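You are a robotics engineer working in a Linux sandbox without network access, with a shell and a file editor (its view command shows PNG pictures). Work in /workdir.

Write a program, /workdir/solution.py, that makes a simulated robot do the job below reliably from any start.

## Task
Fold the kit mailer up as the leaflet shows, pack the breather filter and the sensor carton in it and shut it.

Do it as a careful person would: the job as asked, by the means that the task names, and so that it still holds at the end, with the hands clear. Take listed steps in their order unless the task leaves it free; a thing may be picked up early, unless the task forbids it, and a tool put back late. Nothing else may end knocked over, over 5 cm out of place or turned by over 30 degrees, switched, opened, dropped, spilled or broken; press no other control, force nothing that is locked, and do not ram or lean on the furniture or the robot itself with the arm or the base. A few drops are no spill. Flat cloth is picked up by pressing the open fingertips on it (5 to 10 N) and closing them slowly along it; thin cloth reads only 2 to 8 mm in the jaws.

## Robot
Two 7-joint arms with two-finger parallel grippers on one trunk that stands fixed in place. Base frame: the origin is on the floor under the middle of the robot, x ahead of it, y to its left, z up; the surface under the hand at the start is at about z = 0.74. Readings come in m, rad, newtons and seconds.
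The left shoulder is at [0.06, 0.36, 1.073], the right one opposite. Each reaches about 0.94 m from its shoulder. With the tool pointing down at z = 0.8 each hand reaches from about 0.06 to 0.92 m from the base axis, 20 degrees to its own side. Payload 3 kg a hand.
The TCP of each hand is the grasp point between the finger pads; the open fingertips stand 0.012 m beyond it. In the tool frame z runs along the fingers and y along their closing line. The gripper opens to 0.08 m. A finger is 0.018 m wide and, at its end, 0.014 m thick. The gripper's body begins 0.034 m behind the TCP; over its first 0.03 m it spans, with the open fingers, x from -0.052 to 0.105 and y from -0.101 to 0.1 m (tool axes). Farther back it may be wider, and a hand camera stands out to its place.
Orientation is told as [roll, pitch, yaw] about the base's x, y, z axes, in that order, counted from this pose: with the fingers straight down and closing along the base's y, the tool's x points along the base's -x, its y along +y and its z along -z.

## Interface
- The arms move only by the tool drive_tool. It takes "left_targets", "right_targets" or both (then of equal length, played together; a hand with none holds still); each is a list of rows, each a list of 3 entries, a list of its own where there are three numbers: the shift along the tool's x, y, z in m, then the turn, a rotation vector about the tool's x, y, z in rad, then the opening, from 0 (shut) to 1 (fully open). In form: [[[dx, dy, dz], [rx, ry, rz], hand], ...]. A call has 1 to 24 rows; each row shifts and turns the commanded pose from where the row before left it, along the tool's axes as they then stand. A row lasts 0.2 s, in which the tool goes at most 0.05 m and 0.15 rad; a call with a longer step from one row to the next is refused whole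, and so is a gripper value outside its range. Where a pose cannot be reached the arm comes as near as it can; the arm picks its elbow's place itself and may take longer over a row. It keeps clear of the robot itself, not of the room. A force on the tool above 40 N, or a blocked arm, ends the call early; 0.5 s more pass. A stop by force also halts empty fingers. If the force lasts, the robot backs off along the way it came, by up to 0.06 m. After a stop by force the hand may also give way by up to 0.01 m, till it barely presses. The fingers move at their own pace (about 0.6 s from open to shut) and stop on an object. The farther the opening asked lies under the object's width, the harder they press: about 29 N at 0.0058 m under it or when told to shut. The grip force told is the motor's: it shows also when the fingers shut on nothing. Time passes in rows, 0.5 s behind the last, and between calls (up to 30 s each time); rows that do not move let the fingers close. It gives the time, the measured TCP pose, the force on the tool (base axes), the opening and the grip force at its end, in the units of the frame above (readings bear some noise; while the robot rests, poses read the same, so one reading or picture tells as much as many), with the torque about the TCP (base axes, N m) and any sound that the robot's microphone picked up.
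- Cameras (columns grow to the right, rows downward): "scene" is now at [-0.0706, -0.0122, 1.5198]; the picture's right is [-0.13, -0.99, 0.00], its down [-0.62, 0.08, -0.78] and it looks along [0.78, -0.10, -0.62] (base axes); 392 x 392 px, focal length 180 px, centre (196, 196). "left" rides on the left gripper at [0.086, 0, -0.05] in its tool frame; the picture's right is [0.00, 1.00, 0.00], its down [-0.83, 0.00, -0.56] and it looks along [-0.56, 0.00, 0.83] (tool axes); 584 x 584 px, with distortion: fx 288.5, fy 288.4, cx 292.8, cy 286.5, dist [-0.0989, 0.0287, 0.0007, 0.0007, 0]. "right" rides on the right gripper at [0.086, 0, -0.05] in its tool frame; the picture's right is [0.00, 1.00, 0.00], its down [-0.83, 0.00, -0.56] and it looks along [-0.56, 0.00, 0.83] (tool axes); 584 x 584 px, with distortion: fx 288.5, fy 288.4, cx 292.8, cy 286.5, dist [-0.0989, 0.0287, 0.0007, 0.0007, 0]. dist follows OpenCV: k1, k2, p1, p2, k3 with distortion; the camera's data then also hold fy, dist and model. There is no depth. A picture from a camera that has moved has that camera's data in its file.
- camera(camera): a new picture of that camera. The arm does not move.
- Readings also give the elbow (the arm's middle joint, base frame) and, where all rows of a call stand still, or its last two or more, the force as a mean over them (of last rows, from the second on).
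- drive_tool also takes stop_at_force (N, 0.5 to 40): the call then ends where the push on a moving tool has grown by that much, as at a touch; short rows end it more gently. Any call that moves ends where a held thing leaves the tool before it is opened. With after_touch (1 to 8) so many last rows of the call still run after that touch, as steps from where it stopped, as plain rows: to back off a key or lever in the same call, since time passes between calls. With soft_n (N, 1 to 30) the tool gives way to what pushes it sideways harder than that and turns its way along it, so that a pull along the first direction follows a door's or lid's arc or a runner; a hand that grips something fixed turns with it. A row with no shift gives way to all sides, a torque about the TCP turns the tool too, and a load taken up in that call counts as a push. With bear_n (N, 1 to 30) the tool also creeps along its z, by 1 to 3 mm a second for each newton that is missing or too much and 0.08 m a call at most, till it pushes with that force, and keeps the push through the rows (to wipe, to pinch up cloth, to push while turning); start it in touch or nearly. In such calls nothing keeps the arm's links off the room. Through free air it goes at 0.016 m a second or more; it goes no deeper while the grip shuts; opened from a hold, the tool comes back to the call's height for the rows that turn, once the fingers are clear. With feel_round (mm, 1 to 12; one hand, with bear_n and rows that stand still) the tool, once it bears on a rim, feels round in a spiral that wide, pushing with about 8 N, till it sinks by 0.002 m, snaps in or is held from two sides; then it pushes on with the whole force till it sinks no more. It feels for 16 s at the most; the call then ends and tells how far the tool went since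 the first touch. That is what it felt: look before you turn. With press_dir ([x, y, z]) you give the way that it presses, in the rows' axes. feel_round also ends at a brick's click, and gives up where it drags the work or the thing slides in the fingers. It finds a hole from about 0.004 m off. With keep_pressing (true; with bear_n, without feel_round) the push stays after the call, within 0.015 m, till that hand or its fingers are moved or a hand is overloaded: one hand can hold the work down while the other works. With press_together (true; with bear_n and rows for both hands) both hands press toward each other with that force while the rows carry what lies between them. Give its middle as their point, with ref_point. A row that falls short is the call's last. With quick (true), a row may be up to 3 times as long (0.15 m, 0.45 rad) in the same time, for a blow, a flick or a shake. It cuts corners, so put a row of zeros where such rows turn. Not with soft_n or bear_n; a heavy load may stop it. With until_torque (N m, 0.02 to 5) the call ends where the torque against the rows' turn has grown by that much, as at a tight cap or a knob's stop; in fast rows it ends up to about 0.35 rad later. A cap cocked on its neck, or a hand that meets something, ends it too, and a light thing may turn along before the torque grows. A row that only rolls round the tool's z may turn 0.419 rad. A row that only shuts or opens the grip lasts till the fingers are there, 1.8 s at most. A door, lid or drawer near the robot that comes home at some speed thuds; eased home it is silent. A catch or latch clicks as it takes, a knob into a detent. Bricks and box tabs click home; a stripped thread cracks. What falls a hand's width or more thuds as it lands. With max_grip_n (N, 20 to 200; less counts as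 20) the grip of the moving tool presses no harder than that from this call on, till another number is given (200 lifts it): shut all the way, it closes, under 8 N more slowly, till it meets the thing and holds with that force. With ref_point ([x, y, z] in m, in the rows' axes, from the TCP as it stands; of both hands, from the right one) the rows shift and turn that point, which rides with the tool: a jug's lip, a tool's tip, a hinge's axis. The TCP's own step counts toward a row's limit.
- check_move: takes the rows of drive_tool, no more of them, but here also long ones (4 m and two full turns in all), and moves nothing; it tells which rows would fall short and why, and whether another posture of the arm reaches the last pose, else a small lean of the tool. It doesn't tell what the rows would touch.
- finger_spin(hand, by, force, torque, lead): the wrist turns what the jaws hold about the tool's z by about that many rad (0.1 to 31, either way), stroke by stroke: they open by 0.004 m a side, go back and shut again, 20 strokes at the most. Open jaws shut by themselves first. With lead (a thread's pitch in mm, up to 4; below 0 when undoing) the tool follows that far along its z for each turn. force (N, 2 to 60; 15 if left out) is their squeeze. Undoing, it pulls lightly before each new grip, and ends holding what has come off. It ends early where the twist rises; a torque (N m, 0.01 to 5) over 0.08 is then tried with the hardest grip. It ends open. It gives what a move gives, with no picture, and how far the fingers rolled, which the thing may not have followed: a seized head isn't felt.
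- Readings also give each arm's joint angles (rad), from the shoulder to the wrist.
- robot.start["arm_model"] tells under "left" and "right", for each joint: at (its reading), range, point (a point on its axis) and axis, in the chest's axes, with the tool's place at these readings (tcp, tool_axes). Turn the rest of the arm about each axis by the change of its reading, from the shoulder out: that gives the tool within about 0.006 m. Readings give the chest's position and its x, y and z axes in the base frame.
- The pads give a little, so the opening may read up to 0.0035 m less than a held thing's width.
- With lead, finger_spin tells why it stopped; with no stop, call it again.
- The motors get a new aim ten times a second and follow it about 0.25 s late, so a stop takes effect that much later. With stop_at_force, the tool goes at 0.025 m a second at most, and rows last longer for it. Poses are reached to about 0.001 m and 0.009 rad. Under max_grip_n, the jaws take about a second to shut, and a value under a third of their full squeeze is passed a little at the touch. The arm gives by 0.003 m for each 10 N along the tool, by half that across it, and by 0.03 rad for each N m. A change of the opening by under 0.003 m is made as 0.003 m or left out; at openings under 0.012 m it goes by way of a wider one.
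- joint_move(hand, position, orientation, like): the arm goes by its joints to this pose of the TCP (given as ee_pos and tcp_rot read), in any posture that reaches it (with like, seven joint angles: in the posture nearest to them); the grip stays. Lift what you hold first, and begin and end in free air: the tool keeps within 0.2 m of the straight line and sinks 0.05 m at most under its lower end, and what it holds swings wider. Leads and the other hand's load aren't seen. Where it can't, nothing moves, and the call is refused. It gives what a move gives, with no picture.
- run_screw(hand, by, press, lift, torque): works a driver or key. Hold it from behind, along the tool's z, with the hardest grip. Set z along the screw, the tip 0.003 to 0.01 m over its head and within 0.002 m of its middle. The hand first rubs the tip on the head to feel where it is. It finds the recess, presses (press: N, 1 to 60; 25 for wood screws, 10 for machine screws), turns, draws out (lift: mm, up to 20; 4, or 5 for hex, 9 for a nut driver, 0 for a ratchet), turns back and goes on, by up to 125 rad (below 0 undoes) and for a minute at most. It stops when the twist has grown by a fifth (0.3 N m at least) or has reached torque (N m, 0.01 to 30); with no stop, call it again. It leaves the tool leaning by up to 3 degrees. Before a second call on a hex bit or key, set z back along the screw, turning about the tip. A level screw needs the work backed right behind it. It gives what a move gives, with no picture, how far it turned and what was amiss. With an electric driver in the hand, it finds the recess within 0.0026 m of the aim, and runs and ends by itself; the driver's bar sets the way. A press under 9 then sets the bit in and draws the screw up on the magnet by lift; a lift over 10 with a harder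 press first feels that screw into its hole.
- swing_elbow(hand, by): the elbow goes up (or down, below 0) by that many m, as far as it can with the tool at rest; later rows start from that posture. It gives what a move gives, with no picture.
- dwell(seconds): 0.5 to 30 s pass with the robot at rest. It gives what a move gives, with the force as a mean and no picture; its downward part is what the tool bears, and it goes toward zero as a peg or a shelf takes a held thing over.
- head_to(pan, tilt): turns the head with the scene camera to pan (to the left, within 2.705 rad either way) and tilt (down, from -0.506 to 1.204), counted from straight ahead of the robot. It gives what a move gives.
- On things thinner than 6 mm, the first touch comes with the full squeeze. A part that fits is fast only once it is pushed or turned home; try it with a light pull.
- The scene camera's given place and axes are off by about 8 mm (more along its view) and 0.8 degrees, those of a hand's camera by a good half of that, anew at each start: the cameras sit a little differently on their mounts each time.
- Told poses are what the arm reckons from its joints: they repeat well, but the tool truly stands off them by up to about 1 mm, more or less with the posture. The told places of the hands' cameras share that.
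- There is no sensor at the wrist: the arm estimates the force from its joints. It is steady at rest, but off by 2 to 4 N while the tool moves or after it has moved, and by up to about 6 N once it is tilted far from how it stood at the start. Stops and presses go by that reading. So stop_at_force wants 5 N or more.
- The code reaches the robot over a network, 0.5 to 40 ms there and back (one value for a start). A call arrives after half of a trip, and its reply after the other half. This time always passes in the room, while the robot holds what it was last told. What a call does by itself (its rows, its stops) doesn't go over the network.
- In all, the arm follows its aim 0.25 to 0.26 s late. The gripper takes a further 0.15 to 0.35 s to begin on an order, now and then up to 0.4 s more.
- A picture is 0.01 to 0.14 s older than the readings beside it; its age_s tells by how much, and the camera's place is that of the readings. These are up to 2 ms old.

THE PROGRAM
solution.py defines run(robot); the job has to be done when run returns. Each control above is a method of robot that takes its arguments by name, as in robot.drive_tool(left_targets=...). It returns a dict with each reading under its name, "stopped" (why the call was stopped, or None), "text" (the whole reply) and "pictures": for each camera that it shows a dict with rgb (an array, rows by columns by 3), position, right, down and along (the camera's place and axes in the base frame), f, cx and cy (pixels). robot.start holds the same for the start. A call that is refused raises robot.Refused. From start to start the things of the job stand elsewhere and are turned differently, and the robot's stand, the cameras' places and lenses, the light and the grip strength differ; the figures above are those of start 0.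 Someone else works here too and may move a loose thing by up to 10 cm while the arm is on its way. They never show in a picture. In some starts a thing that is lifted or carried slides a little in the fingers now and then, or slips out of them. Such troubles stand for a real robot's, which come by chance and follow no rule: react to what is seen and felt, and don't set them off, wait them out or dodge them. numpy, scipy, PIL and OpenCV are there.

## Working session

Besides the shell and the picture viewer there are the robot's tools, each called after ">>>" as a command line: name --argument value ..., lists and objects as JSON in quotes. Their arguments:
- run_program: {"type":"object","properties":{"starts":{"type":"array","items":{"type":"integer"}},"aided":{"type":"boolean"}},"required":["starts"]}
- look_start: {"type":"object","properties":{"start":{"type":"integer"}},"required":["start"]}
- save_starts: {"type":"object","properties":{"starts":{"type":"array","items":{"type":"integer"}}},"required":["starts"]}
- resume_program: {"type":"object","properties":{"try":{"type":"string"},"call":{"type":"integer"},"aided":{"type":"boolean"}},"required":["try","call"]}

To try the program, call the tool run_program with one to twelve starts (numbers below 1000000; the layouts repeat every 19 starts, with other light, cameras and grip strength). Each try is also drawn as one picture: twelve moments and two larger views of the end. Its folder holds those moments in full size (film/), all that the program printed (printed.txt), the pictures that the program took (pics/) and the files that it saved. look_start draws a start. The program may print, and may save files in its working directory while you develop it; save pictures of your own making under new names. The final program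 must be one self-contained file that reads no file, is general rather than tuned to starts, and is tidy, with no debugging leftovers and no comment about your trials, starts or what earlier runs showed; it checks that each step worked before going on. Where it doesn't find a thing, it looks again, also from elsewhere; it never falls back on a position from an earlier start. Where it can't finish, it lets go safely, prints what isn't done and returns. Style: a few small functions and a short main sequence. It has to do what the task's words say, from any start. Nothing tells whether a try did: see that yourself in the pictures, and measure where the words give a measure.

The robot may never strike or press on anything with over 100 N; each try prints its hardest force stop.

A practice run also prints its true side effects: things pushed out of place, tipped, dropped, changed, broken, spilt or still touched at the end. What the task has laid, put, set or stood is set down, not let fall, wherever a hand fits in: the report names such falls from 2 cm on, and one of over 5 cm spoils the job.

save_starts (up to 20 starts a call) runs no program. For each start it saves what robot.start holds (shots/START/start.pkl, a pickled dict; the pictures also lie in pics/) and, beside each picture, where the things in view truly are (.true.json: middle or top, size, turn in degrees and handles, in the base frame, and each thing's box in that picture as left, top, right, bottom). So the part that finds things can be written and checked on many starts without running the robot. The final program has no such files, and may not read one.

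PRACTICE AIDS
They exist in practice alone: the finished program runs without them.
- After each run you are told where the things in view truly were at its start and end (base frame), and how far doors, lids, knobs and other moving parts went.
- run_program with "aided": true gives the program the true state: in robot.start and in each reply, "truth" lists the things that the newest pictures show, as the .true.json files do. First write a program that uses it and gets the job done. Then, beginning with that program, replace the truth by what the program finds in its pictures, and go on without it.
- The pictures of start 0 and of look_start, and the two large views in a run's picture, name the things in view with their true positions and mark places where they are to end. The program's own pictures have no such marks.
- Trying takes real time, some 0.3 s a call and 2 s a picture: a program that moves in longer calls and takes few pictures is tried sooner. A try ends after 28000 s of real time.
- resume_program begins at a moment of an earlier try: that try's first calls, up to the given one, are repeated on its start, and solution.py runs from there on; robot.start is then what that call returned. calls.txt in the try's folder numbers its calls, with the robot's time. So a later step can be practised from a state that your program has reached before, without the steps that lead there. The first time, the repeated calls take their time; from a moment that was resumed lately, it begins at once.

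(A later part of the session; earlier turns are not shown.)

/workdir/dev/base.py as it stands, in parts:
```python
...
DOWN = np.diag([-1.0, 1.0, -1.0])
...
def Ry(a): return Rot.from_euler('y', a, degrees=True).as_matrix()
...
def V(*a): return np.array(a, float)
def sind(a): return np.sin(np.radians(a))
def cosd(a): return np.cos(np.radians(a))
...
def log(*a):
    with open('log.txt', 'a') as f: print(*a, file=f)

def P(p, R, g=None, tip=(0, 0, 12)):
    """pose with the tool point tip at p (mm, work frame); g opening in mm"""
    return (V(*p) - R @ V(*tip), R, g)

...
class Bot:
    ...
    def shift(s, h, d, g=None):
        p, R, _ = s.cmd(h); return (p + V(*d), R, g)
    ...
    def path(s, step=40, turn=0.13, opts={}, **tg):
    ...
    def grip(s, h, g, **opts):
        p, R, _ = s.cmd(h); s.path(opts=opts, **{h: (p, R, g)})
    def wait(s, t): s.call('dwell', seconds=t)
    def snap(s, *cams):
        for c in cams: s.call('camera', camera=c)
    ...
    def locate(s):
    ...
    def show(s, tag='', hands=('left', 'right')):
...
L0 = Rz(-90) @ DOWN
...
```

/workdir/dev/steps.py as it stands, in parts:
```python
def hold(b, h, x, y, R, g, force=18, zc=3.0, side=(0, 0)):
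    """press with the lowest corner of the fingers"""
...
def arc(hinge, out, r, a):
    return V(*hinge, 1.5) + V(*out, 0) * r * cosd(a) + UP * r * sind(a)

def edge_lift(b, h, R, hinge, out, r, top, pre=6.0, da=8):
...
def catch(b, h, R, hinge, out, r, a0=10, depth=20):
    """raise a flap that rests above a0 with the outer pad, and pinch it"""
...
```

```bash
cd /workdir; cat dev/steps.py; echo ------; cat dev/e5.py; echo ------; cat dev/e7.py; cat mk lg
```

```text
def hold(b, h, x, y, R, g, force=18, zc=3.0, side=(0, 0)):
    """press with the lowest corner of the fingers"""
    low = min((R @ V(sx * 9, sy * (g / 2 + 14), 0))[2] for sx in (-1, 1) for sy in (-1, 1))
    b.path(**{h: [P((x, y, 70), R, g), P((x, y, zc + 18 - low), R)]})
    b.path(step=5, **{h: P((x, y, zc + 4 - low), R)})
    f0 = b.force(h)
    b.path(step=1.2, **{h: P((x, y, zc - low - 0.3 * force), R)})
    for _ in range(2):
        e = b.force(h) - f0 - V(*side, force)
        b.path(step=3, **{h: b.shift(h, np.clip(e * V(.35, .35, .33), -4, 4))})
    b.show('hold', [h])

def lift_off(b, h, dz=60):
    b.path(step=15, **{h: b.shift(h, (0, 0, dz))})

def arc(hinge, out, r, a):
    return V(*hinge, 1.5) + V(*out, 0) * r * cosd(a) + UP * r * sind(a)

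def edge_lift(b, h, R, hinge, out, r, top, pre=6.0, da=8):
    o3 = V(*out, 0)
    tip = (0, -14 * np.sign(R[:, 1] @ o3), 12)
    at = lambda rr, a, dz=0: P(arc(hinge, out, rr, a) + UP * (dz - 1.5), R, 0, tip)
    b.path(**{h: [at(r + 8, 0, 60), at(r + 8, 0, 15), at(r + 8, 0, 4)]})
    b.path(step=0.7, **{h: at(r + 8, 0, -2)})
    z = b.where(h)[2] + 1.0
    b.path(step=3, **{h: at(r + 8, 0, z)})
    b.path(step=3, **{h: at(r + 4, 0, z)})
    f0 = b.force(h)
    rr = r + 2
    while rr > r - 18:
        rr -= 2
        b.path(step=1.5, **{h: at(rr, 0, z)})
        if (b.force(h) - f0) @ o3 > pre: break
    b.show(f'  in {rr - r}', [h])
    slip = (b.where(h, tip) - arc(hinge, out, r, 0)) @ o3
    a = 0
    while a < top:
        b.path(step=3, **{h: [at(rr, a + da / 2, z), at(rr, a + da, z)]}); a += da
        f = b.force(h) - f0
        fr, ft = f @ (o3 * cosd(a) + UP * sind(a)), f @ (o3 * sind(a) - UP * cosd(a))
        if a % (2 * da) == da or fr < 1: b.show(f'a{a} rr{rr - r:.1f} fr{fr:.1f} ft{ft:.1f}', [h])
        if fr < 1: break
        rr -= np.clip((pre + 1 - fr) * 0.5, -1.5, 2)
    b.wait(2)
    b.path(**{h: b.shift(h, o3 * 40 + UP * 15)}); b.show('free', [h])
    return V(*hinge) + V(*out) * slip

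def catch(b, h, R, hinge, out, r, a0=10, depth=20):
    """raise a flap that rests above a0 with the outer pad, and pinch it"""
    o3 = V(*out, 0); s = np.sign(R[:, 1] @ o3)
    pad = lambda p, g: P(p, R, g, (0, s * g / 2, 12))
    start = arc(hinge, out, r + 8, 0)
    b.path(**{h: [pad(start + UP * 70, 50), pad(start + UP * 8, 50)]})
    b.path(step=3, **{h: pad(start + UP * 2, 50)})
    pts = []
    for a in np.arange(a0, 90.1, 5):
        k = max(0, a - 55) / 35
        p = arc(hinge, out, r - 0.5, a) + o3 * 1.5 * sind(a) - UP * (9 + k * (depth - 9))
        pts.append(pad(p, 50 - 40 * k))
    for i in range(0, len(pts), 6):
        b.path(step=8, **{h: pts[i:i + 6]}); b.show('up', [h])
    b.path(step=3, **{h: P(arc(hinge, out, r - depth, 90), R, 0)})
    b.grip(h, 0); b.show('pinched'); log(b.last[h + '_gripper_width'], b.last[h + '_gripper_force'])
    if b.last[h + '_gripper_width'] < 0.001: raise Stop

def chain(beta, psi, phi, y):
    d = lambda a: V(cosd(a), 0, sind(a))
    return P(V(66.4, y, 1.5) + 63 * d(beta) + 129.6 * d(psi) + 36.5 * d(phi), Ry(90 - phi) @ L0, 0)

SIDE = {'left': 1, 'right': -1}
OUT = {'left': L0, 'right': R0}
def fold_ear(b, h, back, top=145):
    s = SIDE[h]; k = 1 if back else -1
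    def at(e, dz=0):
        d, n = V(-k * sind(e), s * cosd(e), 0), V(k * cosd(e), s * sind(e), 0)
        R = DOWN
        if back:
            turn = np.clip(e, 0, 90); tilt = 25 - 17 * turn / 90
            R = Rz(s * turn) @ Rx(-s * tilt) @ OUT[h]
        reach = 1.5 + 9 * abs(R[:, 0] @ n) + 14 * abs(R[:, 1] @ n)
        rho = np.interp(e, [30, 90], [50, 42])
        return P(V(k * 66.4, s * 105, 38 + dz) + rho * d + reach * n, R, 0)
    e0 = -12 if back else -35
    p, R, _ = at(e0)
    b.path(**{h: [(p + V(0, s * 35, 75), R, 0), (p, R, 0)]})
    b.path(step=10, **{h: [at(e) for e in np.arange(e0, 91, 7)]}); b.show('ear90')
    b.path(step=8, **{h: [at(e) for e in np.linspace(95, top, 8)]}); b.show('ear')
    b.wait(4)
    b.path(step=15, **{h: [at(e) for e in np.linspace(top, 75, 6)] + [at(70, 45)]}); b.show('ear free')

def roll_side(b, h, x=0):
    s = SIDE[h]; out = (0, s); o3 = V(0, s, 0)
    hinge = edge_lift(b, h, DOWN, (x, s * 108.2), out, 129.8, 56, 7, 4)
    face = lambda p: P(p, DOWN, 0, (0, -14 * s, 12))
    pts = []
    for a in np.arange(15, 90.1, 2.5):
        k = max(0, a - 55) / 35
        pts.append(face(arc(hinge, out, 128.5, a) + o3 * 1.5 * sind(a) - UP * (12 + k * 10)))
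    b.path(**{h: [face(arc(hinge, out, 145, 22)), face(arc(hinge, out, 135, 8))]})
    for i in range(0, len(pts), 11):
        b.path(step=8, **{h: pts[i:i + 11]}); b.show('up')
    return hinge

def roll_over(b, h, hinge):
    s = SIDE[h]; out = (0, s); o3 = V(0, s, 0)
    face = lambda p, g=0: P(p, DOWN, g, (0, -(14 + g / 2) * s, 12))
    at = lambda a: arc(hinge, out, np.interp(a, [90, 180], [44, 54]), a) + UP * 63 + 1.5 * V(0, s * sind(a), -cosd(a))
    for a0 in (90, 120, 150):
        b.path(step=6, **{h: [face(at(a)) for a in range(a0 + 5, a0 + 31, 5)]}); b.show('over')
    b.snap(h, 'scene')
------
def main(b):
    b.snap('scene'); b.locate()
    RH = Ry(38) @ DOWN
    b.path(right=P((15, -50, 150), RH, 80), left=P((-150, 120, 150), L0, 0))
    hold(b, 'right', 15, -5, RH, 80, 28, side=(3, 0)); b.snap('scene')
    hinge = edge_lift(b, 'left', L0, (-66.4, 45), (-1, 0), 63, 56, 12)
    catch(b, 'left', L0, hinge + V(0, 10), (-1, 0), 63)
    lift_off(b, 'right', 30); b.path(right=P((80, -180, 120), RH, 80)); park(b, 'right')
    b.snap('scene'); b.locate()
    grip = b.cmd('left')
    b.path(left=b.shift('left', (0, 0, 4)))
    b.frame(450, 30, 12)
    b.path(step=20, turn=0.06, left=(grip[0] + V(0, 0, 4), grip[1], 0))
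    b.path(left=grip); b.snap('scene'); b.show('carried')
    hold(b, 'right', 110, -20, RH, 80, 25); b.snap('scene')
    b.grip('left', 30)
    pad = lambda a, g=30: P(arc((-66.4, 55), (-1, 0), 48, a) + 1.5 * V(-sind(a), 0, -cosd(a)), L0, g, (0, -g / 2, 12))
    for a0 in (90, 125):
        b.path(step=6, left=[pad(a) for a in range(a0, a0 + 36, 5)]); b.show('over')
    b.wait(5)
    b.path(step=10, left=[pad(a) for a in range(160, 70, -10)]); lift_off(b, 'left', 80); b.show('free')
    lift_off(b, 'right', 30); b.snap('scene'); b.locate()
    b.path(left=P((100, 280, 200), L0, 0), right=P((170, -20, 120), Ry(-25) @ DOWN, 80))
    hold(b, 'right', 170, 0, Ry(-25) @ DOWN, 80, 28, side=(-3, 0)); b.snap('scene')
    b.path(left=P((330, 200, 100), L0, 0))
    hinge = edge_lift(b, 'left', L0, (259, 30), (1, 0), 56.5, 56, 12)
    catch(b, 'left', L0, hinge, (1, 0), 56.5)
    b.snap('scene')
------
def main(b):
    b.frame(450.3, 28.5, 11.8)
    b.path(step=15, right=[b.shift('right', (-10, -10, 10)), b.shift('right', (-55, -70, 20)), b.shift('right', (-70, -90, 90))])
    b.sync('right')
    b.path(right=P((-15, -30, 100), DOWN, 80))
    hold(b, 'right', -15, -30, DOWN, 80, 22); b.snap('scene')
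    y = 31
    def go(tag, *pts):
        b.path(step=15, left=[chain(*p, y) for p in pts]); b.show(tag)
    go('45', *[(a, a, 90 - a / 4) for a in range(5, 46, 5)])
    go('88', *[(a, a, 90 - a / 4) for a in range(48, 89, 5)])
    b.path(step=2, left=b.shift('left', (0, 0, -4))); b.show('pressed')
    lift_off(b, 'right', 80); b.show('holder off')
    b.path(right=P((-60, -170, 120), DOWN, 0)); b.snap('scene'); b.locate()
    fold_ear(b, 'right', False)
    b.path(right=P((0, -230, 130), R0, 0))
    fold_ear(b, 'right', True)
    b.snap('scene', 'right')
#!/bin/bash
cd /workdir; cat dev/base.py dev/steps.py dev/$1.py > solution.py; python3 -c "import ast;ast.parse(open('solution.py').read())"
#!/bin/bash
cd /workdir; D=$(ls -d runs/* | tail -1); echo $D; cat $D/log.txt | cut -c1-${1:-220}; grep -A12 Traceback $D/printed.txt
```

View /workdir/start0/pics/000_scene.png

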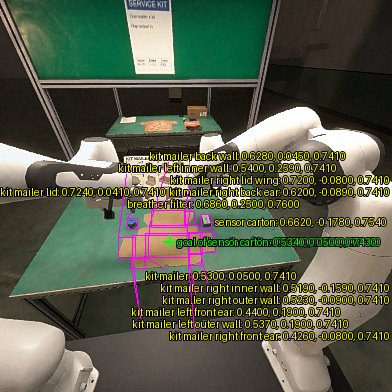

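```bash
cd /workdir; ls runs/026_start0 runs/026_start0/pics runs/026_start0/film pics; cat runs/026_start0/log.txt; cat dev/e6.py; cat dev/mont.py dev/geo.py; nproc; free -g
```

```text
pics:

runs/026_start0:
calls.txt
film
film.png
log.txt
pics
printed.txt
solution.py

runs/026_start0/film:
00_122s.png
01_122s.png
02_122s.png
03_129s.png
04_133s.png
05_142s.png
06_142s.png
07_144s.png
08_152s.png
09_152s.png
10_152s.png
11_152s.png

runs/026_start0/pics:
109_scene.json
109_scene.png
118_scene.json
118_scene.png
124_scene.json
124_scene.png
130_scene.json
130_scene.png
131_left.json
131_left.png
132_right.json
132_right.png
   hands (4, (0, 0)) 0
7/133s hold fw=88 lfe=-20 rfe=-20 tf=89 | [-1. -1.  1.] 0 t0 | r [-27.5 -29.7   3.1] F[-1.  1. 19.]
9/137s 30 bw=22 fw=88 lfe=-20 lid=11 rfe=-20 tf=49 | [-1. -1.  1.] 0 t0 | l [236.9  29.4 132.1] F[ 0. -1. -3.] | r [-27.2 -29.8   3.1] F[-1.  0. 19.]
10/140s 60 bw=53 fw=88 lfe=-20 lid=10 rfe=-20 tf=14 | [-1. -1.  2.] 0 t0 | l [171.9  29.3 202.2] F[ 2.  1. -2.] | r [-27.2 -29.9   3.1] F[-1. -0. 19.]
11/142s 80 bw=73 fw=88 lfe=-20 lid=9 rfe=-20 tf=-11 | [-1. -2.  1.] 0 t0 | l [112.2  29.6 224.8] F[ 3.  2. -0.] | r [-27.3 -30.    3.1] F[-1.  0. 19.]
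   ! left hand out of reach, approached as far as the arm can: row 24 (row 24: the arm is stretched; short by 0.008 m and 0.017 rad)
14/150s back bw=22 fw=88 lfe=-20 rfe=-20 tf=34 | [-2. -2.  1.] 0 t0 | l [263.   31.4 104. ] F[ 2. -2.  2.] | r [-28.2 -30.3   3.3] F[-2. -1. 20.]
15/150s z20 bw=22 fw=88 lfe=-20 rfe=-20 tf=34 | [-2. -2.  1.] 0 t0 | l [262.3  31.5 105.2] F[6. 0. 3.] | r [-28.4 -30.3   3.3] F[-2. -1. 19.]
16/151s z30 bw=24 fw=88 lfe=-20 rfe=-20 tf=33 | [-2. -2.  1.] 0 t0 | l [259.7  32.  109.5] F[ 7. -0.  4.] | r [-28.6 -30.4   3.3] F[-3. -1. 20.]
   ! stopped in row 1 (right hand): the force on the tool passed its limit at 40 N (the readings are from after the stop); the commanded pose is now the measured one
17/152s STOP bw=24 fw=88 lfe=-20 rfe=-20 tf=32 | [-3. -3.  1.] 0 t0 | l [258.7  32.  109.8] F[-1. -1.  0.] | r [-28.6 -30.8   3.5] F[-0.  0. -1.]
def run(robot):
    b = Bot(robot); b.frame(500, 0, 0)
    b.path(left=P((0, 200, 150), DOWN, 0), right=P((0, -150, 250), R0, 80))
    R = Rx(56) @ R0
    cam = V(0, -90, 230)
    b.path(right=(cam - R @ V(86, 0, -50), R, 80))
    for Rl, g in ((DOWN, 0), (L0, 0), (L0, 80)):
        b.path(left=P((0, 200, 150), Rl, g)); b.wait(1); b.snap('right')
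        log(b.last['left_ee_pos'], b.last['left_tcp_rot'])
    cam = V(0, 70, 170)
    b.path(right=(cam - R @ V(86, 0, -50), R, 80), left=P((0, 200, 150), L0, 50)); b.wait(1); b.snap('right')
    log(b.last['left_ee_pos'], b.last['left_tcp_rot'])
    b.path(left=P((0, 200, 150), Rz(-180) @ DOWN, 0), right=b.shift('right', (0, -40, 0))); b.wait(1); b.snap('right')
    log(b.last['left_ee_pos'], b.last['left_tcp_rot'])
import sys,glob
from PIL import Image, ImageDraw
# usage: mont.py out cols size files...
out,cols,size=sys.argv[1],int(sys.argv[2]),int(sys.argv[3])
fs=sys.argv[4:]
rows=(len(fs)+cols-1)//cols
W=Image.new('RGB',(size*cols,size*rows))
for i,f in enumerate(fs):
    m=Image.open(f).convert('RGB')
    if f.endswith('left.png') or f.endswith('right.png'): m=m.rotate(180)
    m=m.resize((size,size),Image.LANCZOS)
    ImageDraw.Draw(m).text((3,3),f.split('/')[-1],fill=(255,255,0))
    W.paste(m,(i%cols*size,i//cols*size))
W.save(out)
import json,numpy as np,cv2,glob
from collections import defaultdict
acc=defaultdict(list)
for i in range(19):
    T={}
    for c in ['scene','left','right']:
        for t in json.load(open(f'shots/{i}/pics/000_{c}.true.json'))['things']: T[t['name']]=t
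    m=T['kit mailer']; th=np.radians(m['yaw']+90)
    if 'kit mailer left inner wall' in T and 'kit mailer right inner wall' in T:
        d=np.array(T['kit mailer left inner wall']['centre'])-T['kit mailer right inner wall']['centre']; th=np.arctan2(-d[0],d[1])
    R=np.array([[np.cos(th),-np.sin(th),0],[np.sin(th),np.cos(th),0],[0,0,1]])
    for n,t in T.items():
        if 'pivot' in t:
            acc[n].append(np.r_[R.T@(np.array(t['pivot'])-m['centre']),R.T@(np.array(t['centre'])-m['centre']), R.T@(np.array(t.get('handles',[t['centre']])[0])-m['centre'])])
        elif n not in('kit mailer','breather filter','sensor carton','kit mailer inside'): print(i,t)
for n in sorted(acc): print(n,len(acc[n]),np.round(np.mean(acc[n],0)*1000,1),np.round(np.std(acc[n],0).max()*1000,1))
def proj(c,P):
    Q=P-np.array(c['position']); x=Q@c['right'];y=Q@c['down'];z=Q@c['along']
    x=x/z;y=y/z
    if 'dist' in c:
        k1,k2,p1,p2,k3=c['dist'];r=x*x+y*y;s=1+k1*r+k2*r*r
        x,y=x*s+2*p1*x*y+p2*(r+2*x*x),y*s+p1*(r+2*y*y)+2*p2*x*y
    return c['f']*x+c['cx'],c.get('fy',c['f'])*y+c['cy']
out=[]
for n in ['009_left','011_left','014_left']:
    c=json.load(open(f'runs/002_start0/pics/{n}.json')); im=cv2.imread(f'runs/002_start0/pics/{n}.png')
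    X,Y=np.meshgrid(np.arange(340,-160,-0.5),np.arange(260,-260,-0.5),indexing='ij')
    th=np.radians(-3)
    P=np.stack([0.53+(X*np.cos(th)-Y*np.sin(th))/1e3,0.05+(X*np.sin(th)+Y*np.cos(th))/1e3,0*X+0.743],-1)
    u,v=proj(c,P)
    o=cv2.remap(im,u.astype('f4'),v.astype('f4'),cv2.INTER_CUBIC)
    for x in range(-150,340,50): cv2.line(o,(0,(340-x)*2),(15,(340-x)*2),(0,255,255)); cv2.putText(o,str(x),(16,(340-x)*2+4),0,0.4,(0,255,255))
    for y in range(-250,260,50): cv2.line(o,((260-y)*2,0),((260-y)*2,15),(0,255,255)); cv2.putText(o,str(y),((260-y)*2-10,28),0,0.4,(0,255,255))
    out.append(o)
cv2.imwrite('/tmp/a.png',np.hstack([out[0],out[1][:,:560]]));cv2.imwrite('/tmp/b.png',out[2])
2
               total        used        free      shared  buff/cache   available
Mem:               3           0           3           0           0           3
Swap:              0           0           0
```

```bash
cd /workdir; ls runs/002_start0/pics/*.png; ls /tmp/*.png; cat runs/023_start0/log.txt; cat runs/027_start0/log.txt
```

```text
runs/002_start0/pics/000_left.png
runs/002_start0/pics/000_right.png
runs/002_start0/pics/000_scene.png
runs/002_start0/pics/002_left.png
runs/002_start0/pics/004_left.png
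runs/002_start0/pics/007_left.png
runs/002_start0/pics/009_left.png
runs/002_start0/pics/011_left.png
runs/002_start0/pics/014_left.png
runs/002_start0/pics/015_right.png
runs/002_start0/pics/016_scene.png
/tmp/a.png
/tmp/b.png
/tmp/lefts.png
/tmp/m.png
/tmp/rights.png
/tmp/scenes.png
located [529.7  50.1] -2.9
6/9s hold  | [0. 1. 1.] -0 t0 | r [16.5 -4.2  8.2] F[ 1. -1. 27.]
17/21s   in -10  | [2. 0. 1.] -0 t0 | l [-139.7   45.9    1.4] F[-16.   2.   3.]
18/22s a8 rr-10.0 fr12.3 ft2.1 fw=5 | [3. 0. 1.] -0 t0 | l [-138.2   46.2    6.8] F[-12.   1.  -2.]
20/25s a24 rr-10.2 fr12.1 ft6.8 fw=18 | [3. 0. 1.] -1 t0 | l [-134.4   46.3   20.5] F[-13.   3.  -2.]
22/27s a40 rr-10.4 fr15.8 ft6.8 fw=33 | [4. 0. 1.] -1 t0 | l [-126.6   46.4   35.3] F[-16.   1.   4.]
24/30s a56 rr-7.5 fr13.9 ft5.4 fw=49 | [4. 0. 1.] -1 t0 | l [-115.7   46.    48.2] F[-12.   4.   7.]
26/34s free fw=23 | [4. 0. 1.] -1 t0 | l [-151.3   45.2   62.3] F[-0. -1. -1.]
29/38s up fw=32 | [4. 0. 1.] -1 t0 | l [-91.   55.1  28.3] F[-4. -2. -1.]
30/40s up fw=59 | [4. 0. 1.] -1 t0 | l [-74.5  54.9  48.5] F[-11.   0.  10.]
   hands (7, (1, 0)) 3
   hands (4, (0, 1)) 4
31/41s up fw=87 | [4. 0. 1.] -1 t0 | l [-60.6  55.5  43.8] F[-4. -2.  1.]
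33/44s pinched fw=89 | [4. 0. 1.] -1 t0 | l [-63.1  55.4  43.7] F[-0. -2.  0.] | r [18.9 -5.2  8.4] F[ 6. -1. 25.]
0.0029 29.4
   hands (-4, (0, 0)) 0
located [534.6  50.6] -2.9
41/53s carried fw=89 | [ 1. -0.  2.] 0 t0 | l [-67.4  54.7  44.2] F[-0. -1.  0.] | r [ -94.2 -347.7  199.5] F[ 1. -1. -0.]
45/61s hold fw=88 | [ 1. -0.  2.] 0 t0 | r [110.5 -19.4   8.3] F[-1.  1. 24.]
48/64s over bw=2 fw=123 | [ 1. -0.  4.] 0 t2 | l [-27.3  55.9  41.6] F[-5. -0.  1.] | r [110.7 -19.4   8.3] F[-0.  1. 23.]
49/67s over fw=145 lfe=-16 | [ 2. -0.  1.] 0 t0 | l [-11.   55.5  28.5] F[-16.   6.  23.] | r [111.1 -19.3   8.3] F[ 2.  2. 21.]
52/76s free fw=88 lfe=-20 | [ 2. -0.  2.] 0 t0 | l [-61.7  55.6 128. ] F[-0.  0. -1.] | r [111.1 -19.3   8.3] F[ 0.  1. 23.]
located [451.   29.2] 11.7
59/86s hold fw=88 | [1. 1. 2.] 0 t0 | r [170.1   0.7   6.7] F[-3.  0. 25.]
70/98s   in -8.0 fw=88 tf=2 | [-0. -1.  2.] 0 t0 | l [326.9  32.3   2.3] F[16. -2. -2.]
71/100s a8 rr-8.0 fr13.6 ft5.3 fw=88 tf=7 | [-1. -1.  2.] 0 t0 | l [325.6  32.9   7.8] F[15.  1. -2.]
73/102s a24 rr-8.0 fr10.1 ft6.6 fw=88 tf=23 | [-1. -1.  2.] 0 t0 | l [322.4  32.5  22.4] F[13.  2. -0.]
75/105s a40 rr-9.3 fr11.4 ft6.1 fw=88 tf=38 | [-1. -1.  2.] 0 t0 | l [314.8  32.9  35.6] F[14. -0.  4.]
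77/108s a56 rr-10.8 fr13.3 ft5.9 fw=88 tf=53 | [-1. -1.  2.] 0 t0 | l [304.5  32.4  45.6] F[13.  2.  9.]
79/112s free fw=88 tf=26 | [-1. -1.  2.] 0 t0 | l [338.7  30.4  52.8] F[ 0. -0. -1.]
82/116s up fw=88 tf=32 | [-1. -1.  2.] 0 t0 | l [281.1  33.1  22.3] F[ 4.  5. -2.]
   hands (3, (0, 1)) 3
   hands (0, (1, 0)) 5
83/118s up fw=88 tf=60 | [-1. -1.  2.] 0 t0 | l [266.9  33.   40. ] F[7. 3. 1.]
   hands (-1, (1, 0)) 0
   hands (-7, (1, 0)) 3
   hands (-9, (1, 0)) 4
84/121s up fw=88 tf=86 | [-1. -1.  2.] 0 t0 | l [257.1  33.   38.4] F[7. 5. 4.]
   hands (-5, (1, 0)) 0
   hands (-5, (1, 0)) 0
86/122s pinched fw=88 tf=89 | [-1. -1.  2.] 0 t0 | l [257.9  32.7  37.6] F[-2.  5.  5.] | r [169.5   0.8   6.8] F[-5.  1. 25.]
0.0029 28.8
   hands (4, (0, 0)) 0
   ! right hand out of reach, approached as far as the arm can: row 4 (row 4: the arm would meet the other arm; short by 0.021 m and 0.07 rad)
2/127s OFF right 20 fw=88 lfe=-20 rfe=-20 tf=89 | [-2. -1.  2.] 0 t0 | l [258.4  30.1  37.6] F[-1. -1.  6.] | r [  3.3 -39.9  97.5] F[ 0. -0. -1.]
```

```bash
cd /workdir; python3 - <<'E'
from PIL import Image
a=Image.open('runs/002_start0/pics/004_left.png').rotate(180)
a.resize((1168,1168),Image.LANCZOS).save('/tmp/m.png')
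E
```

```text
(no output)
```

View /tmp/m.png

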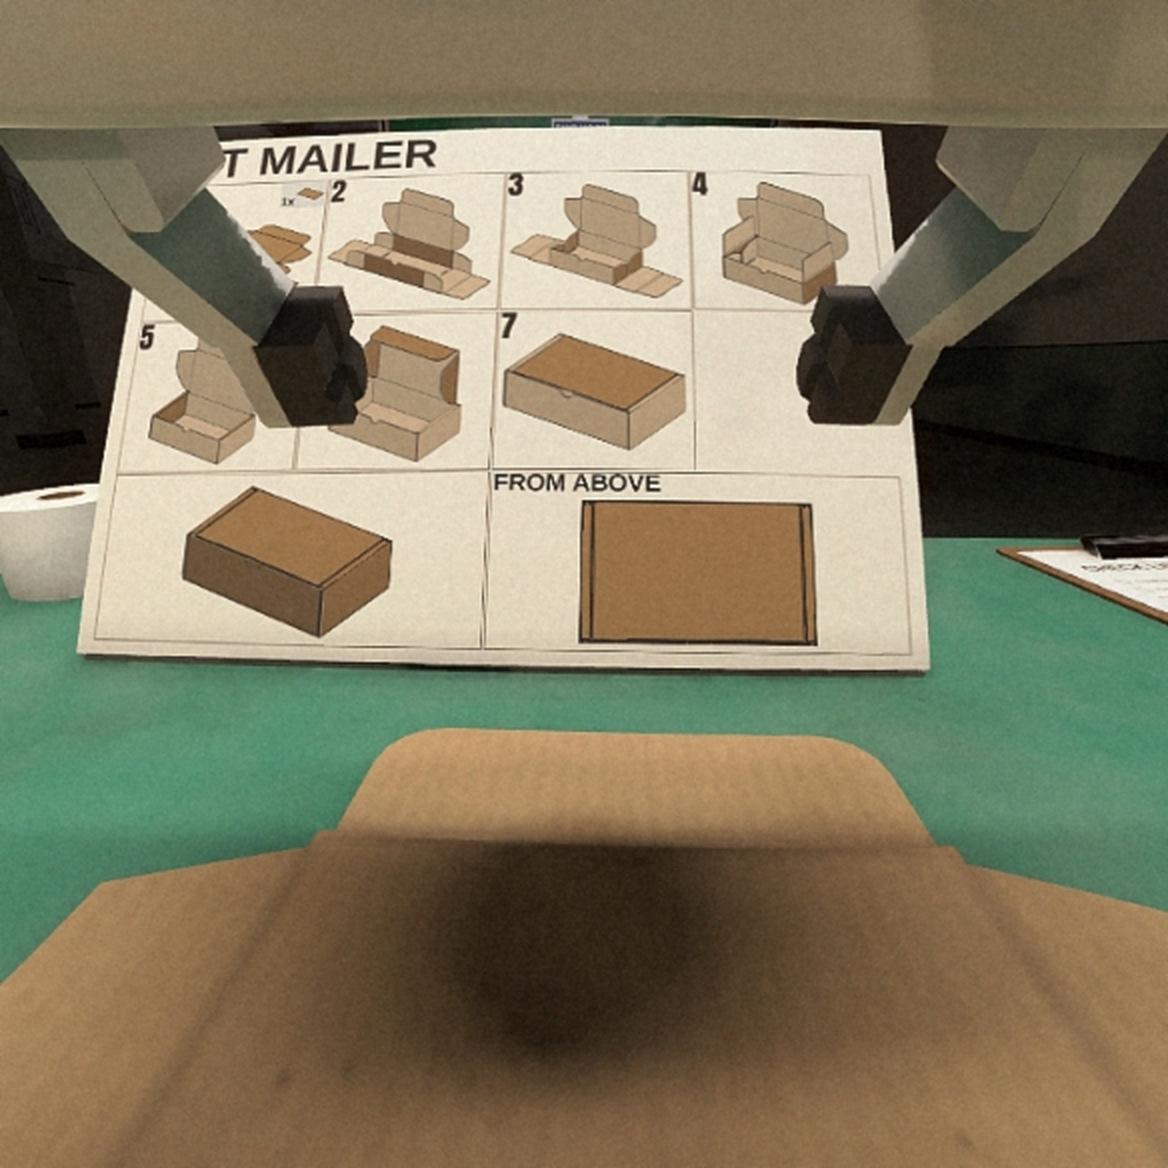

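```bash
cd /workdir; sed -i 's/P((-15, -30, 100)/P((-28, -30, 100)/; s/hold(b, .right., -15, -30/hold(b, '"'right'"', -28, -30/' dev/e7.py; cat dev/e7.py | head -8; ./mk e7
```

```text
def main(b):
    b.frame(450.3, 28.5, 11.8)
    b.path(step=15, right=[b.shift('right', (-10, -10, 10)), b.shift('right', (-55, -70, 20)), b.shift('right', (-70, -90, 90))])
    b.sync('right')
    b.path(right=P((-28, -30, 100), DOWN, 80))
    hold(b, 'right', -28, -30, DOWN, 80, 22); b.snap('scene')
    y = 31
    def go(tag, *pts):
```

>>> resume_program --try "023_start0" --call 87 --aided true

```text
start 0: the program ran to its end; ended at 143 s after 15 calls; force stops 1, the hardest at 40 N; side effects: sk box is still touched; sk box flap is still touched; picture: runs/028_start0/film.png
truly, at the start (base frame, m): kit mailer middle [0.53, 0.05, 0.741], turned -93.0 degrees; breather filter middle [0.686, 0.25, 0.76], turned 163.0 degrees; kit mailer inside top [0.534, 0.05, 0.743], turned -93.0 degrees; sensor carton middle [0.662, -0.178, 0.754], turned 0.0 degrees; kit mailer right back ear middle [0.62, -0.089, 0.741], turned to 0.0 degrees (shut 90.0, open 0.0); kit mailer right inner wall middle [0.519, -0.159, 0.741], turned to 0.0 degrees (shut 90.0, open 0.0); kit mailer right wall top middle [0.521, -0.124, 0.741], turned to 0.0 degrees (shut 90.0, open 0.0); kit mailer right lid wing middle [0.72, -0.08, 0.741], turned to 0.0 degrees (shut 90.0, open 0.0); kit mailer right outer wall middle [0.523, -0.09, 0.741], turned to 0.0 degrees (shut 90.0, open 0.0); kit mailer left front ear middle [0.44, 0.19, 0.741], turned to -0.0 degrees (shut 90.0, open 0.0); kit mailer left outer wall middle [0.537, 0.19, 0.741], turned to 0.0 degrees (shut 90.0, open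 0.0); kit mailer left wall top middle [0.538, 0.225, 0.741], turned to 0.0 degrees (shut 90.0, open 0.0); kit mailer left inner wall middle [0.54, 0.259, 0.741], turned to 0.0 degrees (shut 90.0, open 0.0); kit mailer back wall middle [0.628, 0.045, 0.741], turned to -0.0 degrees (shut 90.0, open 0.0); kit mailer right front ear middle [0.426, -0.08, 0.741], turned to -0.0 degrees (shut 90.0, open 0.0); kit mailer lid middle [0.724, 0.041, 0.741], turned to -0.0 degrees (shut 90.0, open 0.0)
truly, at the end (base frame, m): kit mailer middle [0.44, 0.023, 0.742], turned -78.0 degrees; breather filter middle [0.686, 0.25, 0.76], turned 163.0 degrees; sensor carton middle [0.662, -0.178, 0.754], turned 0.0 degrees; kit mailer tuck flap middle [0.535, 0.044, 0.959], turned to -17.2 degrees (shut 90.0, open 0.0); kit mailer front wall middle [0.373, 0.009, 0.773], turned to 87.7 degrees (shut 90.0, open 0.0); kit mailer back wall middle [0.511, 0.038, 0.773], turned to 78.9 degrees (shut 90.0, open 0.0); kit mailer right outer wall middle [0.469, -0.114, 0.742], turned to 0.1 degrees (shut 90.0, open 0.0); kit mailer lid middle [0.521, 0.041, 0.869], turned to 6.9 degrees (shut 90.0, open 0.0); kit mailer right front ear middle [0.392, -0.123, 0.771], turned to -19.5 degrees (shut 90.0, open 0.0); kit mailer right back ear middle [0.539, -0.094, 0.772], turned to 0.0 degrees (shut 90.0, open 0.0); kit mailer left lid wing middle [0.496, 0.158, 0.87], turned to 0.1 degrees (shut 90.0, open 0.0); kit mailer right wall top middle [0.476, -0.148, 0.742], turned to -0.1 degrees (shut 90.0, open 0.0); kit mailer left outer wall middle [0.411, 0.16, 0.742], turned to 0.1 degrees (shut 90.0, open 0.0); kit mailer left front ear middle [0.336, 0.137, 0.771], turned to -19.5 degrees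 (shut 90.0, open 0.0); kit mailer right lid wing middle [0.546, -0.077, 0.87], turned to 0.1 degrees (shut 90.0, open 0.0); kit mailer right inner wall middle [0.484, -0.181, 0.742], turned to -0.1 degrees (shut 90.0, open 0.0)
truly, parts that move: kit mailer right back ear turns from 90 (shut) to 0 (open) degrees: 0 at the start, 0 to 0 on the way, 0 at the end; kit mailer right inner wall turns from 90 (shut) to 0 (open) degrees: 0 at the start, -0.1 to 0 on the way, -0.1 at the end; kit mailer right wall top turns from 90 (shut) to 0 (open) degrees: 0 at the start, -0.1 to 0 on the way, -0.1 at the end; kit mailer right lid wing turns from 90 (shut) to 0 (open) degrees: 0 at the start, 0 to 0.1 on the way, 0.1 at the end; kit mailer right outer wall turns from 90 (shut) to 0 (open) degrees: 0 at the start, 0 to 0.2 on the way, 0.1 at the end; kit mailer left front ear turns from 90 (shut) to 0 (open) degrees: -0 at the start, -19.5 to -0 on the way, -19.5 at the end; kit mailer left outer wall turns from 90 (shut) to 0 (open) degrees: 0 at the start, 0 to 0.1 on the way, 0.1 at the end; kit mailer left wall top turns from 90 (shut) to 0 (open) degrees: 0 at the start, -0.1 to 0 on the way, -0.1 at the end
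```

```bash
cd /workdir; ./lg
```

```text
runs/028_start0
   hands (4, (0, 0)) 0
7/133s hold fw=88 lfe=-20 rfe=-20 tf=89 | [-1. -1.  1.] 0 t0 | r [-27.6 -29.6   3. ] F[-3. -2. 22.]
9/137s 45 bw=36 fw=88 lfe=-20 lid=12 rfe=-20 tf=32 | [-1. -1.  2.] -1 t0 | l [209.7  28.2 170.8] F[ 1.  3. -2.] | r [-27.  -29.8   3.1] F[-2. -3. 22.]
10/141s 88 bw=81 fw=88 lfe=-20 lid=10 rfe=-20 tf=-21 | [ 0. -2.  2.] -1 t0 | l [ 87.7  28.9 227.4] F[1. 8. 1.] | r [-27.  -29.9   3.2] F[-2. -3. 22.]
11/142s pressed bw=81 fw=88 lfe=-20 lid=9 rfe=-20 tf=-22 | [ 0. -2.  1.] -1 t0 | l [ 87.8  29.  227. ] F[ 2.  8. 10.] | r [-26.9 -29.9   3.1] F[-2. -3. 23.]
   ! stopped in row 2 (right hand): the force on the tool passed its limit at 40 N (the readings are from after the stop); the commanded pose is now the measured one
12/142s STOP bw=79 fw=88 lfe=-20 lid=7 rfe=-20 tf=-17 | [-11.  -3.   2.] 0 t0 | l [ 88.5  28.8 227. ] F[ 1. -1. -0.] | r [-27.3 -30.7   3.4] F[-2. -0.  2.]
```

View /workdir/runs/028_start0/film.png

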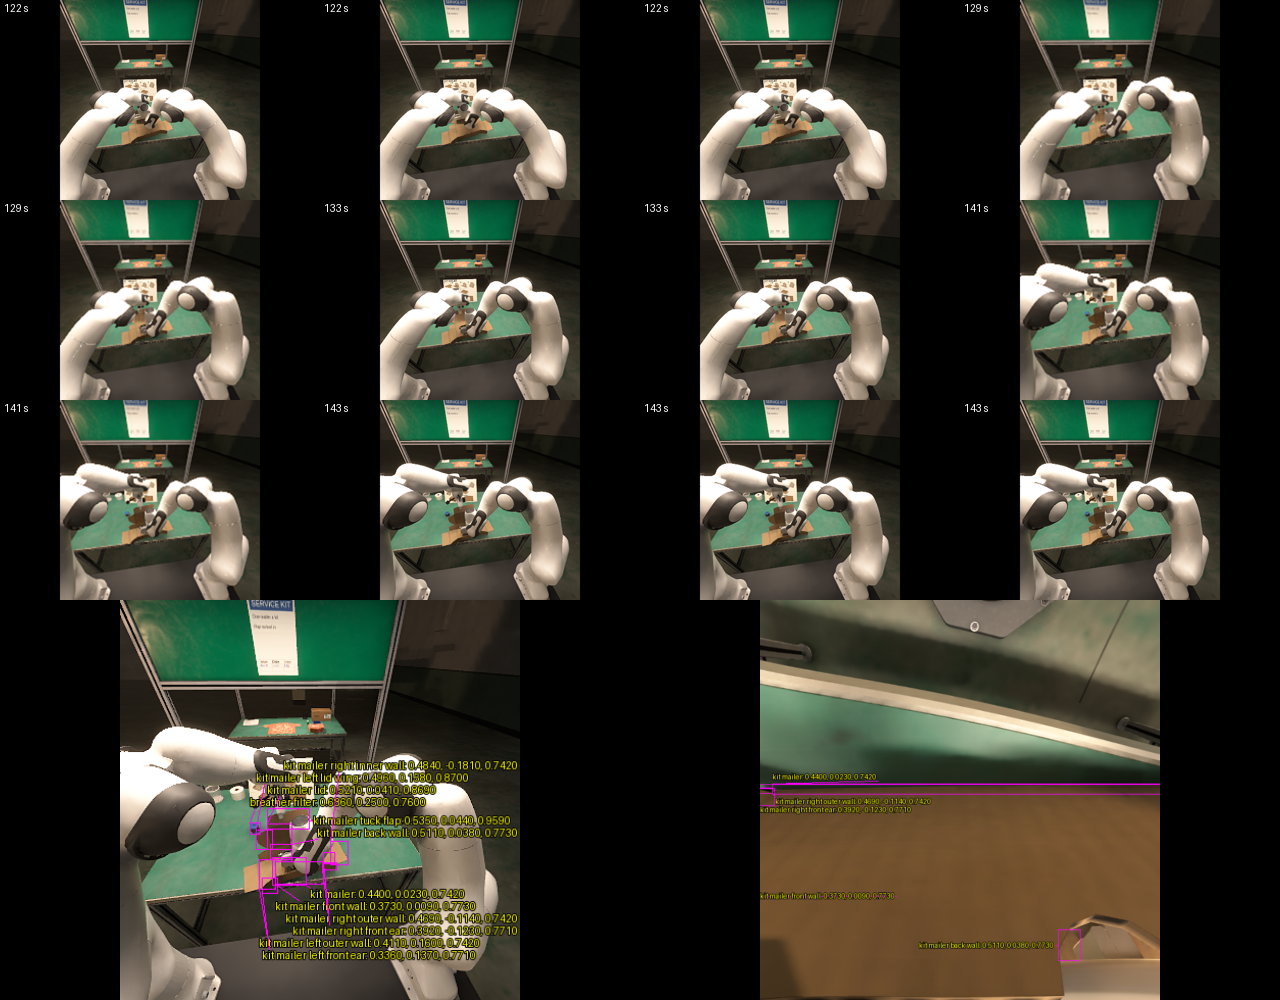

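```bash
cd /workdir; cat > dev/e8.py <<'E'
def main(b):
    b.snap('scene'); b.locate()
    RH = Ry(38) @ DOWN
    b.path(right=P((15, -50, 150), RH, 80), left=P((-150, 120, 150), L0, 0))
    hold(b, 'right', 25, -5, RH, 80, 28, side=(3, 0)); b.snap('scene')
    hinge = edge_lift(b, 'left', L0, (-66.4, 45), (-1, 0), 63, 56, 12)
    catch(b, 'left', L0, hinge + V(0, 10), (-1, 0), 63)
    b.path(step=15, right=[b.shift('right', (5, 0, 12)), b.shift('right', (60, -10, 40))])
    b.snap('scene'); b.locate()
    hold(b, 'right', 110, -20, RH, 80, 25); b.snap('scene')
    b.grip('left', 30)
    pad = lambda a, g=30: P(arc((-66.4, 55), (-1, 0), 48, a) + 1.5 * V(-sind(a), 0, -cosd(a)), L0, g, (0, -g / 2, 12))
    for top, t in ((90, 1), (120, 0.5), (120, 20), (140, 5), (150, 5), (160, 5)):
        b.path(step=6, left=[pad(a) for a in range(90, top + 1, 5)]); b.show('over', ['left'])
        b.wait(t); b.show(f'  {t}', ['left'])
        b.path(step=10, left=[pad(a, 60) for a in range(top, 49, -10)]); b.show('  rest', [])
E
./mk e8; cat > lg <<'E'
#!/bin/bash
cd /workdir; for D in $(ls -d runs/* | tail -${1:-1}); do echo $D; cat $D/log.txt | cut -c1-${2:-220}; grep -A12 Traceback $D/printed.txt; done
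E
python3 - <<'E'
import json
for i in range(19):
    T={}
    for c in ['scene','left','right']:
        for t in json.load(open(f'/workdir/shots/{i}/pics/000_{c}.true.json'))['things']: T[t['name']]=t
    m=T['kit mailer']
    print(i,m['centre'][:2],round((m['yaw']+90+180)%360-180),T.get('breather filter',{}).get('centre'),T.get('sensor carton',{}).get('centre'),T.get('sensor carton',{}).get('yaw'))
E
```

```text
0 [0.53, 0.05] -3 [0.686, 0.25, 0.76] [0.662, -0.178, 0.754] 0.0
1 [0.424, 0.019] 12 [0.539, 0.289, 0.76] [0.723, -0.167, 0.754] -176.0
2 [0.422, -0.05] 21 [0.649, 0.281, 0.76] [0.664, -0.278, 0.754] 23.0
3 [0.417, -0.046] -7 [0.649, 0.157, 0.76] [0.486, -0.415, 0.754] 47.0
4 [0.513, -0.064] 32 [0.636, 0.248, 0.76] [0.784, -0.176, 0.754] 113.0
5 [0.453, -0.042] -5 [0.624, 0.299, 0.76] [0.549, -0.281, 0.754] -116.0
6 [0.438, 0.148] -26 [0.688, 0.268, 0.76] [0.671, -0.141, 0.754] 105.0
7 [0.393, 0.014] -28 [0.605, 0.224, 0.76] [0.591, -0.316, 0.754] -40.0
8 [0.444, -0.102] -33 [0.569, 0.263, 0.76] [0.569, -0.448, 0.754] -150.0
9 [0.428, 0.02] 3 [0.614, 0.255, 0.76] [0.775, -0.148, 0.754] 47.0
10 [0.532, 0.044] -179 [0.748, 0.299, 0.76] [0.458, -0.287, 0.754] 132.0
11 [0.53, 0.099] -22 [0.633, 0.46, 0.76] [0.605, -0.182, 0.754] -158.0
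12 [0.465, -0.019] -28 [0.603, 0.263, 0.76] [0.508, -0.367, 0.754] 5.0
13 [0.535, 0.051] 30 [0.862, 0.405, 0.76] [0.811, -0.165, 0.754] -27.0
14 [0.463, -0.07] 5 [0.706, 0.189, 0.76] [0.609, -0.325, 0.754] -123.0
15 [0.517, -0.018] 12 [0.718, 0.256, 0.76] [0.71, -0.196, 0.754] 59.0
16 [0.556, 0.07] 9 [0.684, 0.32, 0.76] [0.723, -0.152, 0.754] -150.0
17 [0.47, -0.099] 125 [0.738, 0.15, 0.76] [0.493, -0.381, 0.754] 135.0
18 [0.498, 0.097] 36 [0.825, 0.341, 0.76] [0.704, -0.174, 0.754] 171.0
```

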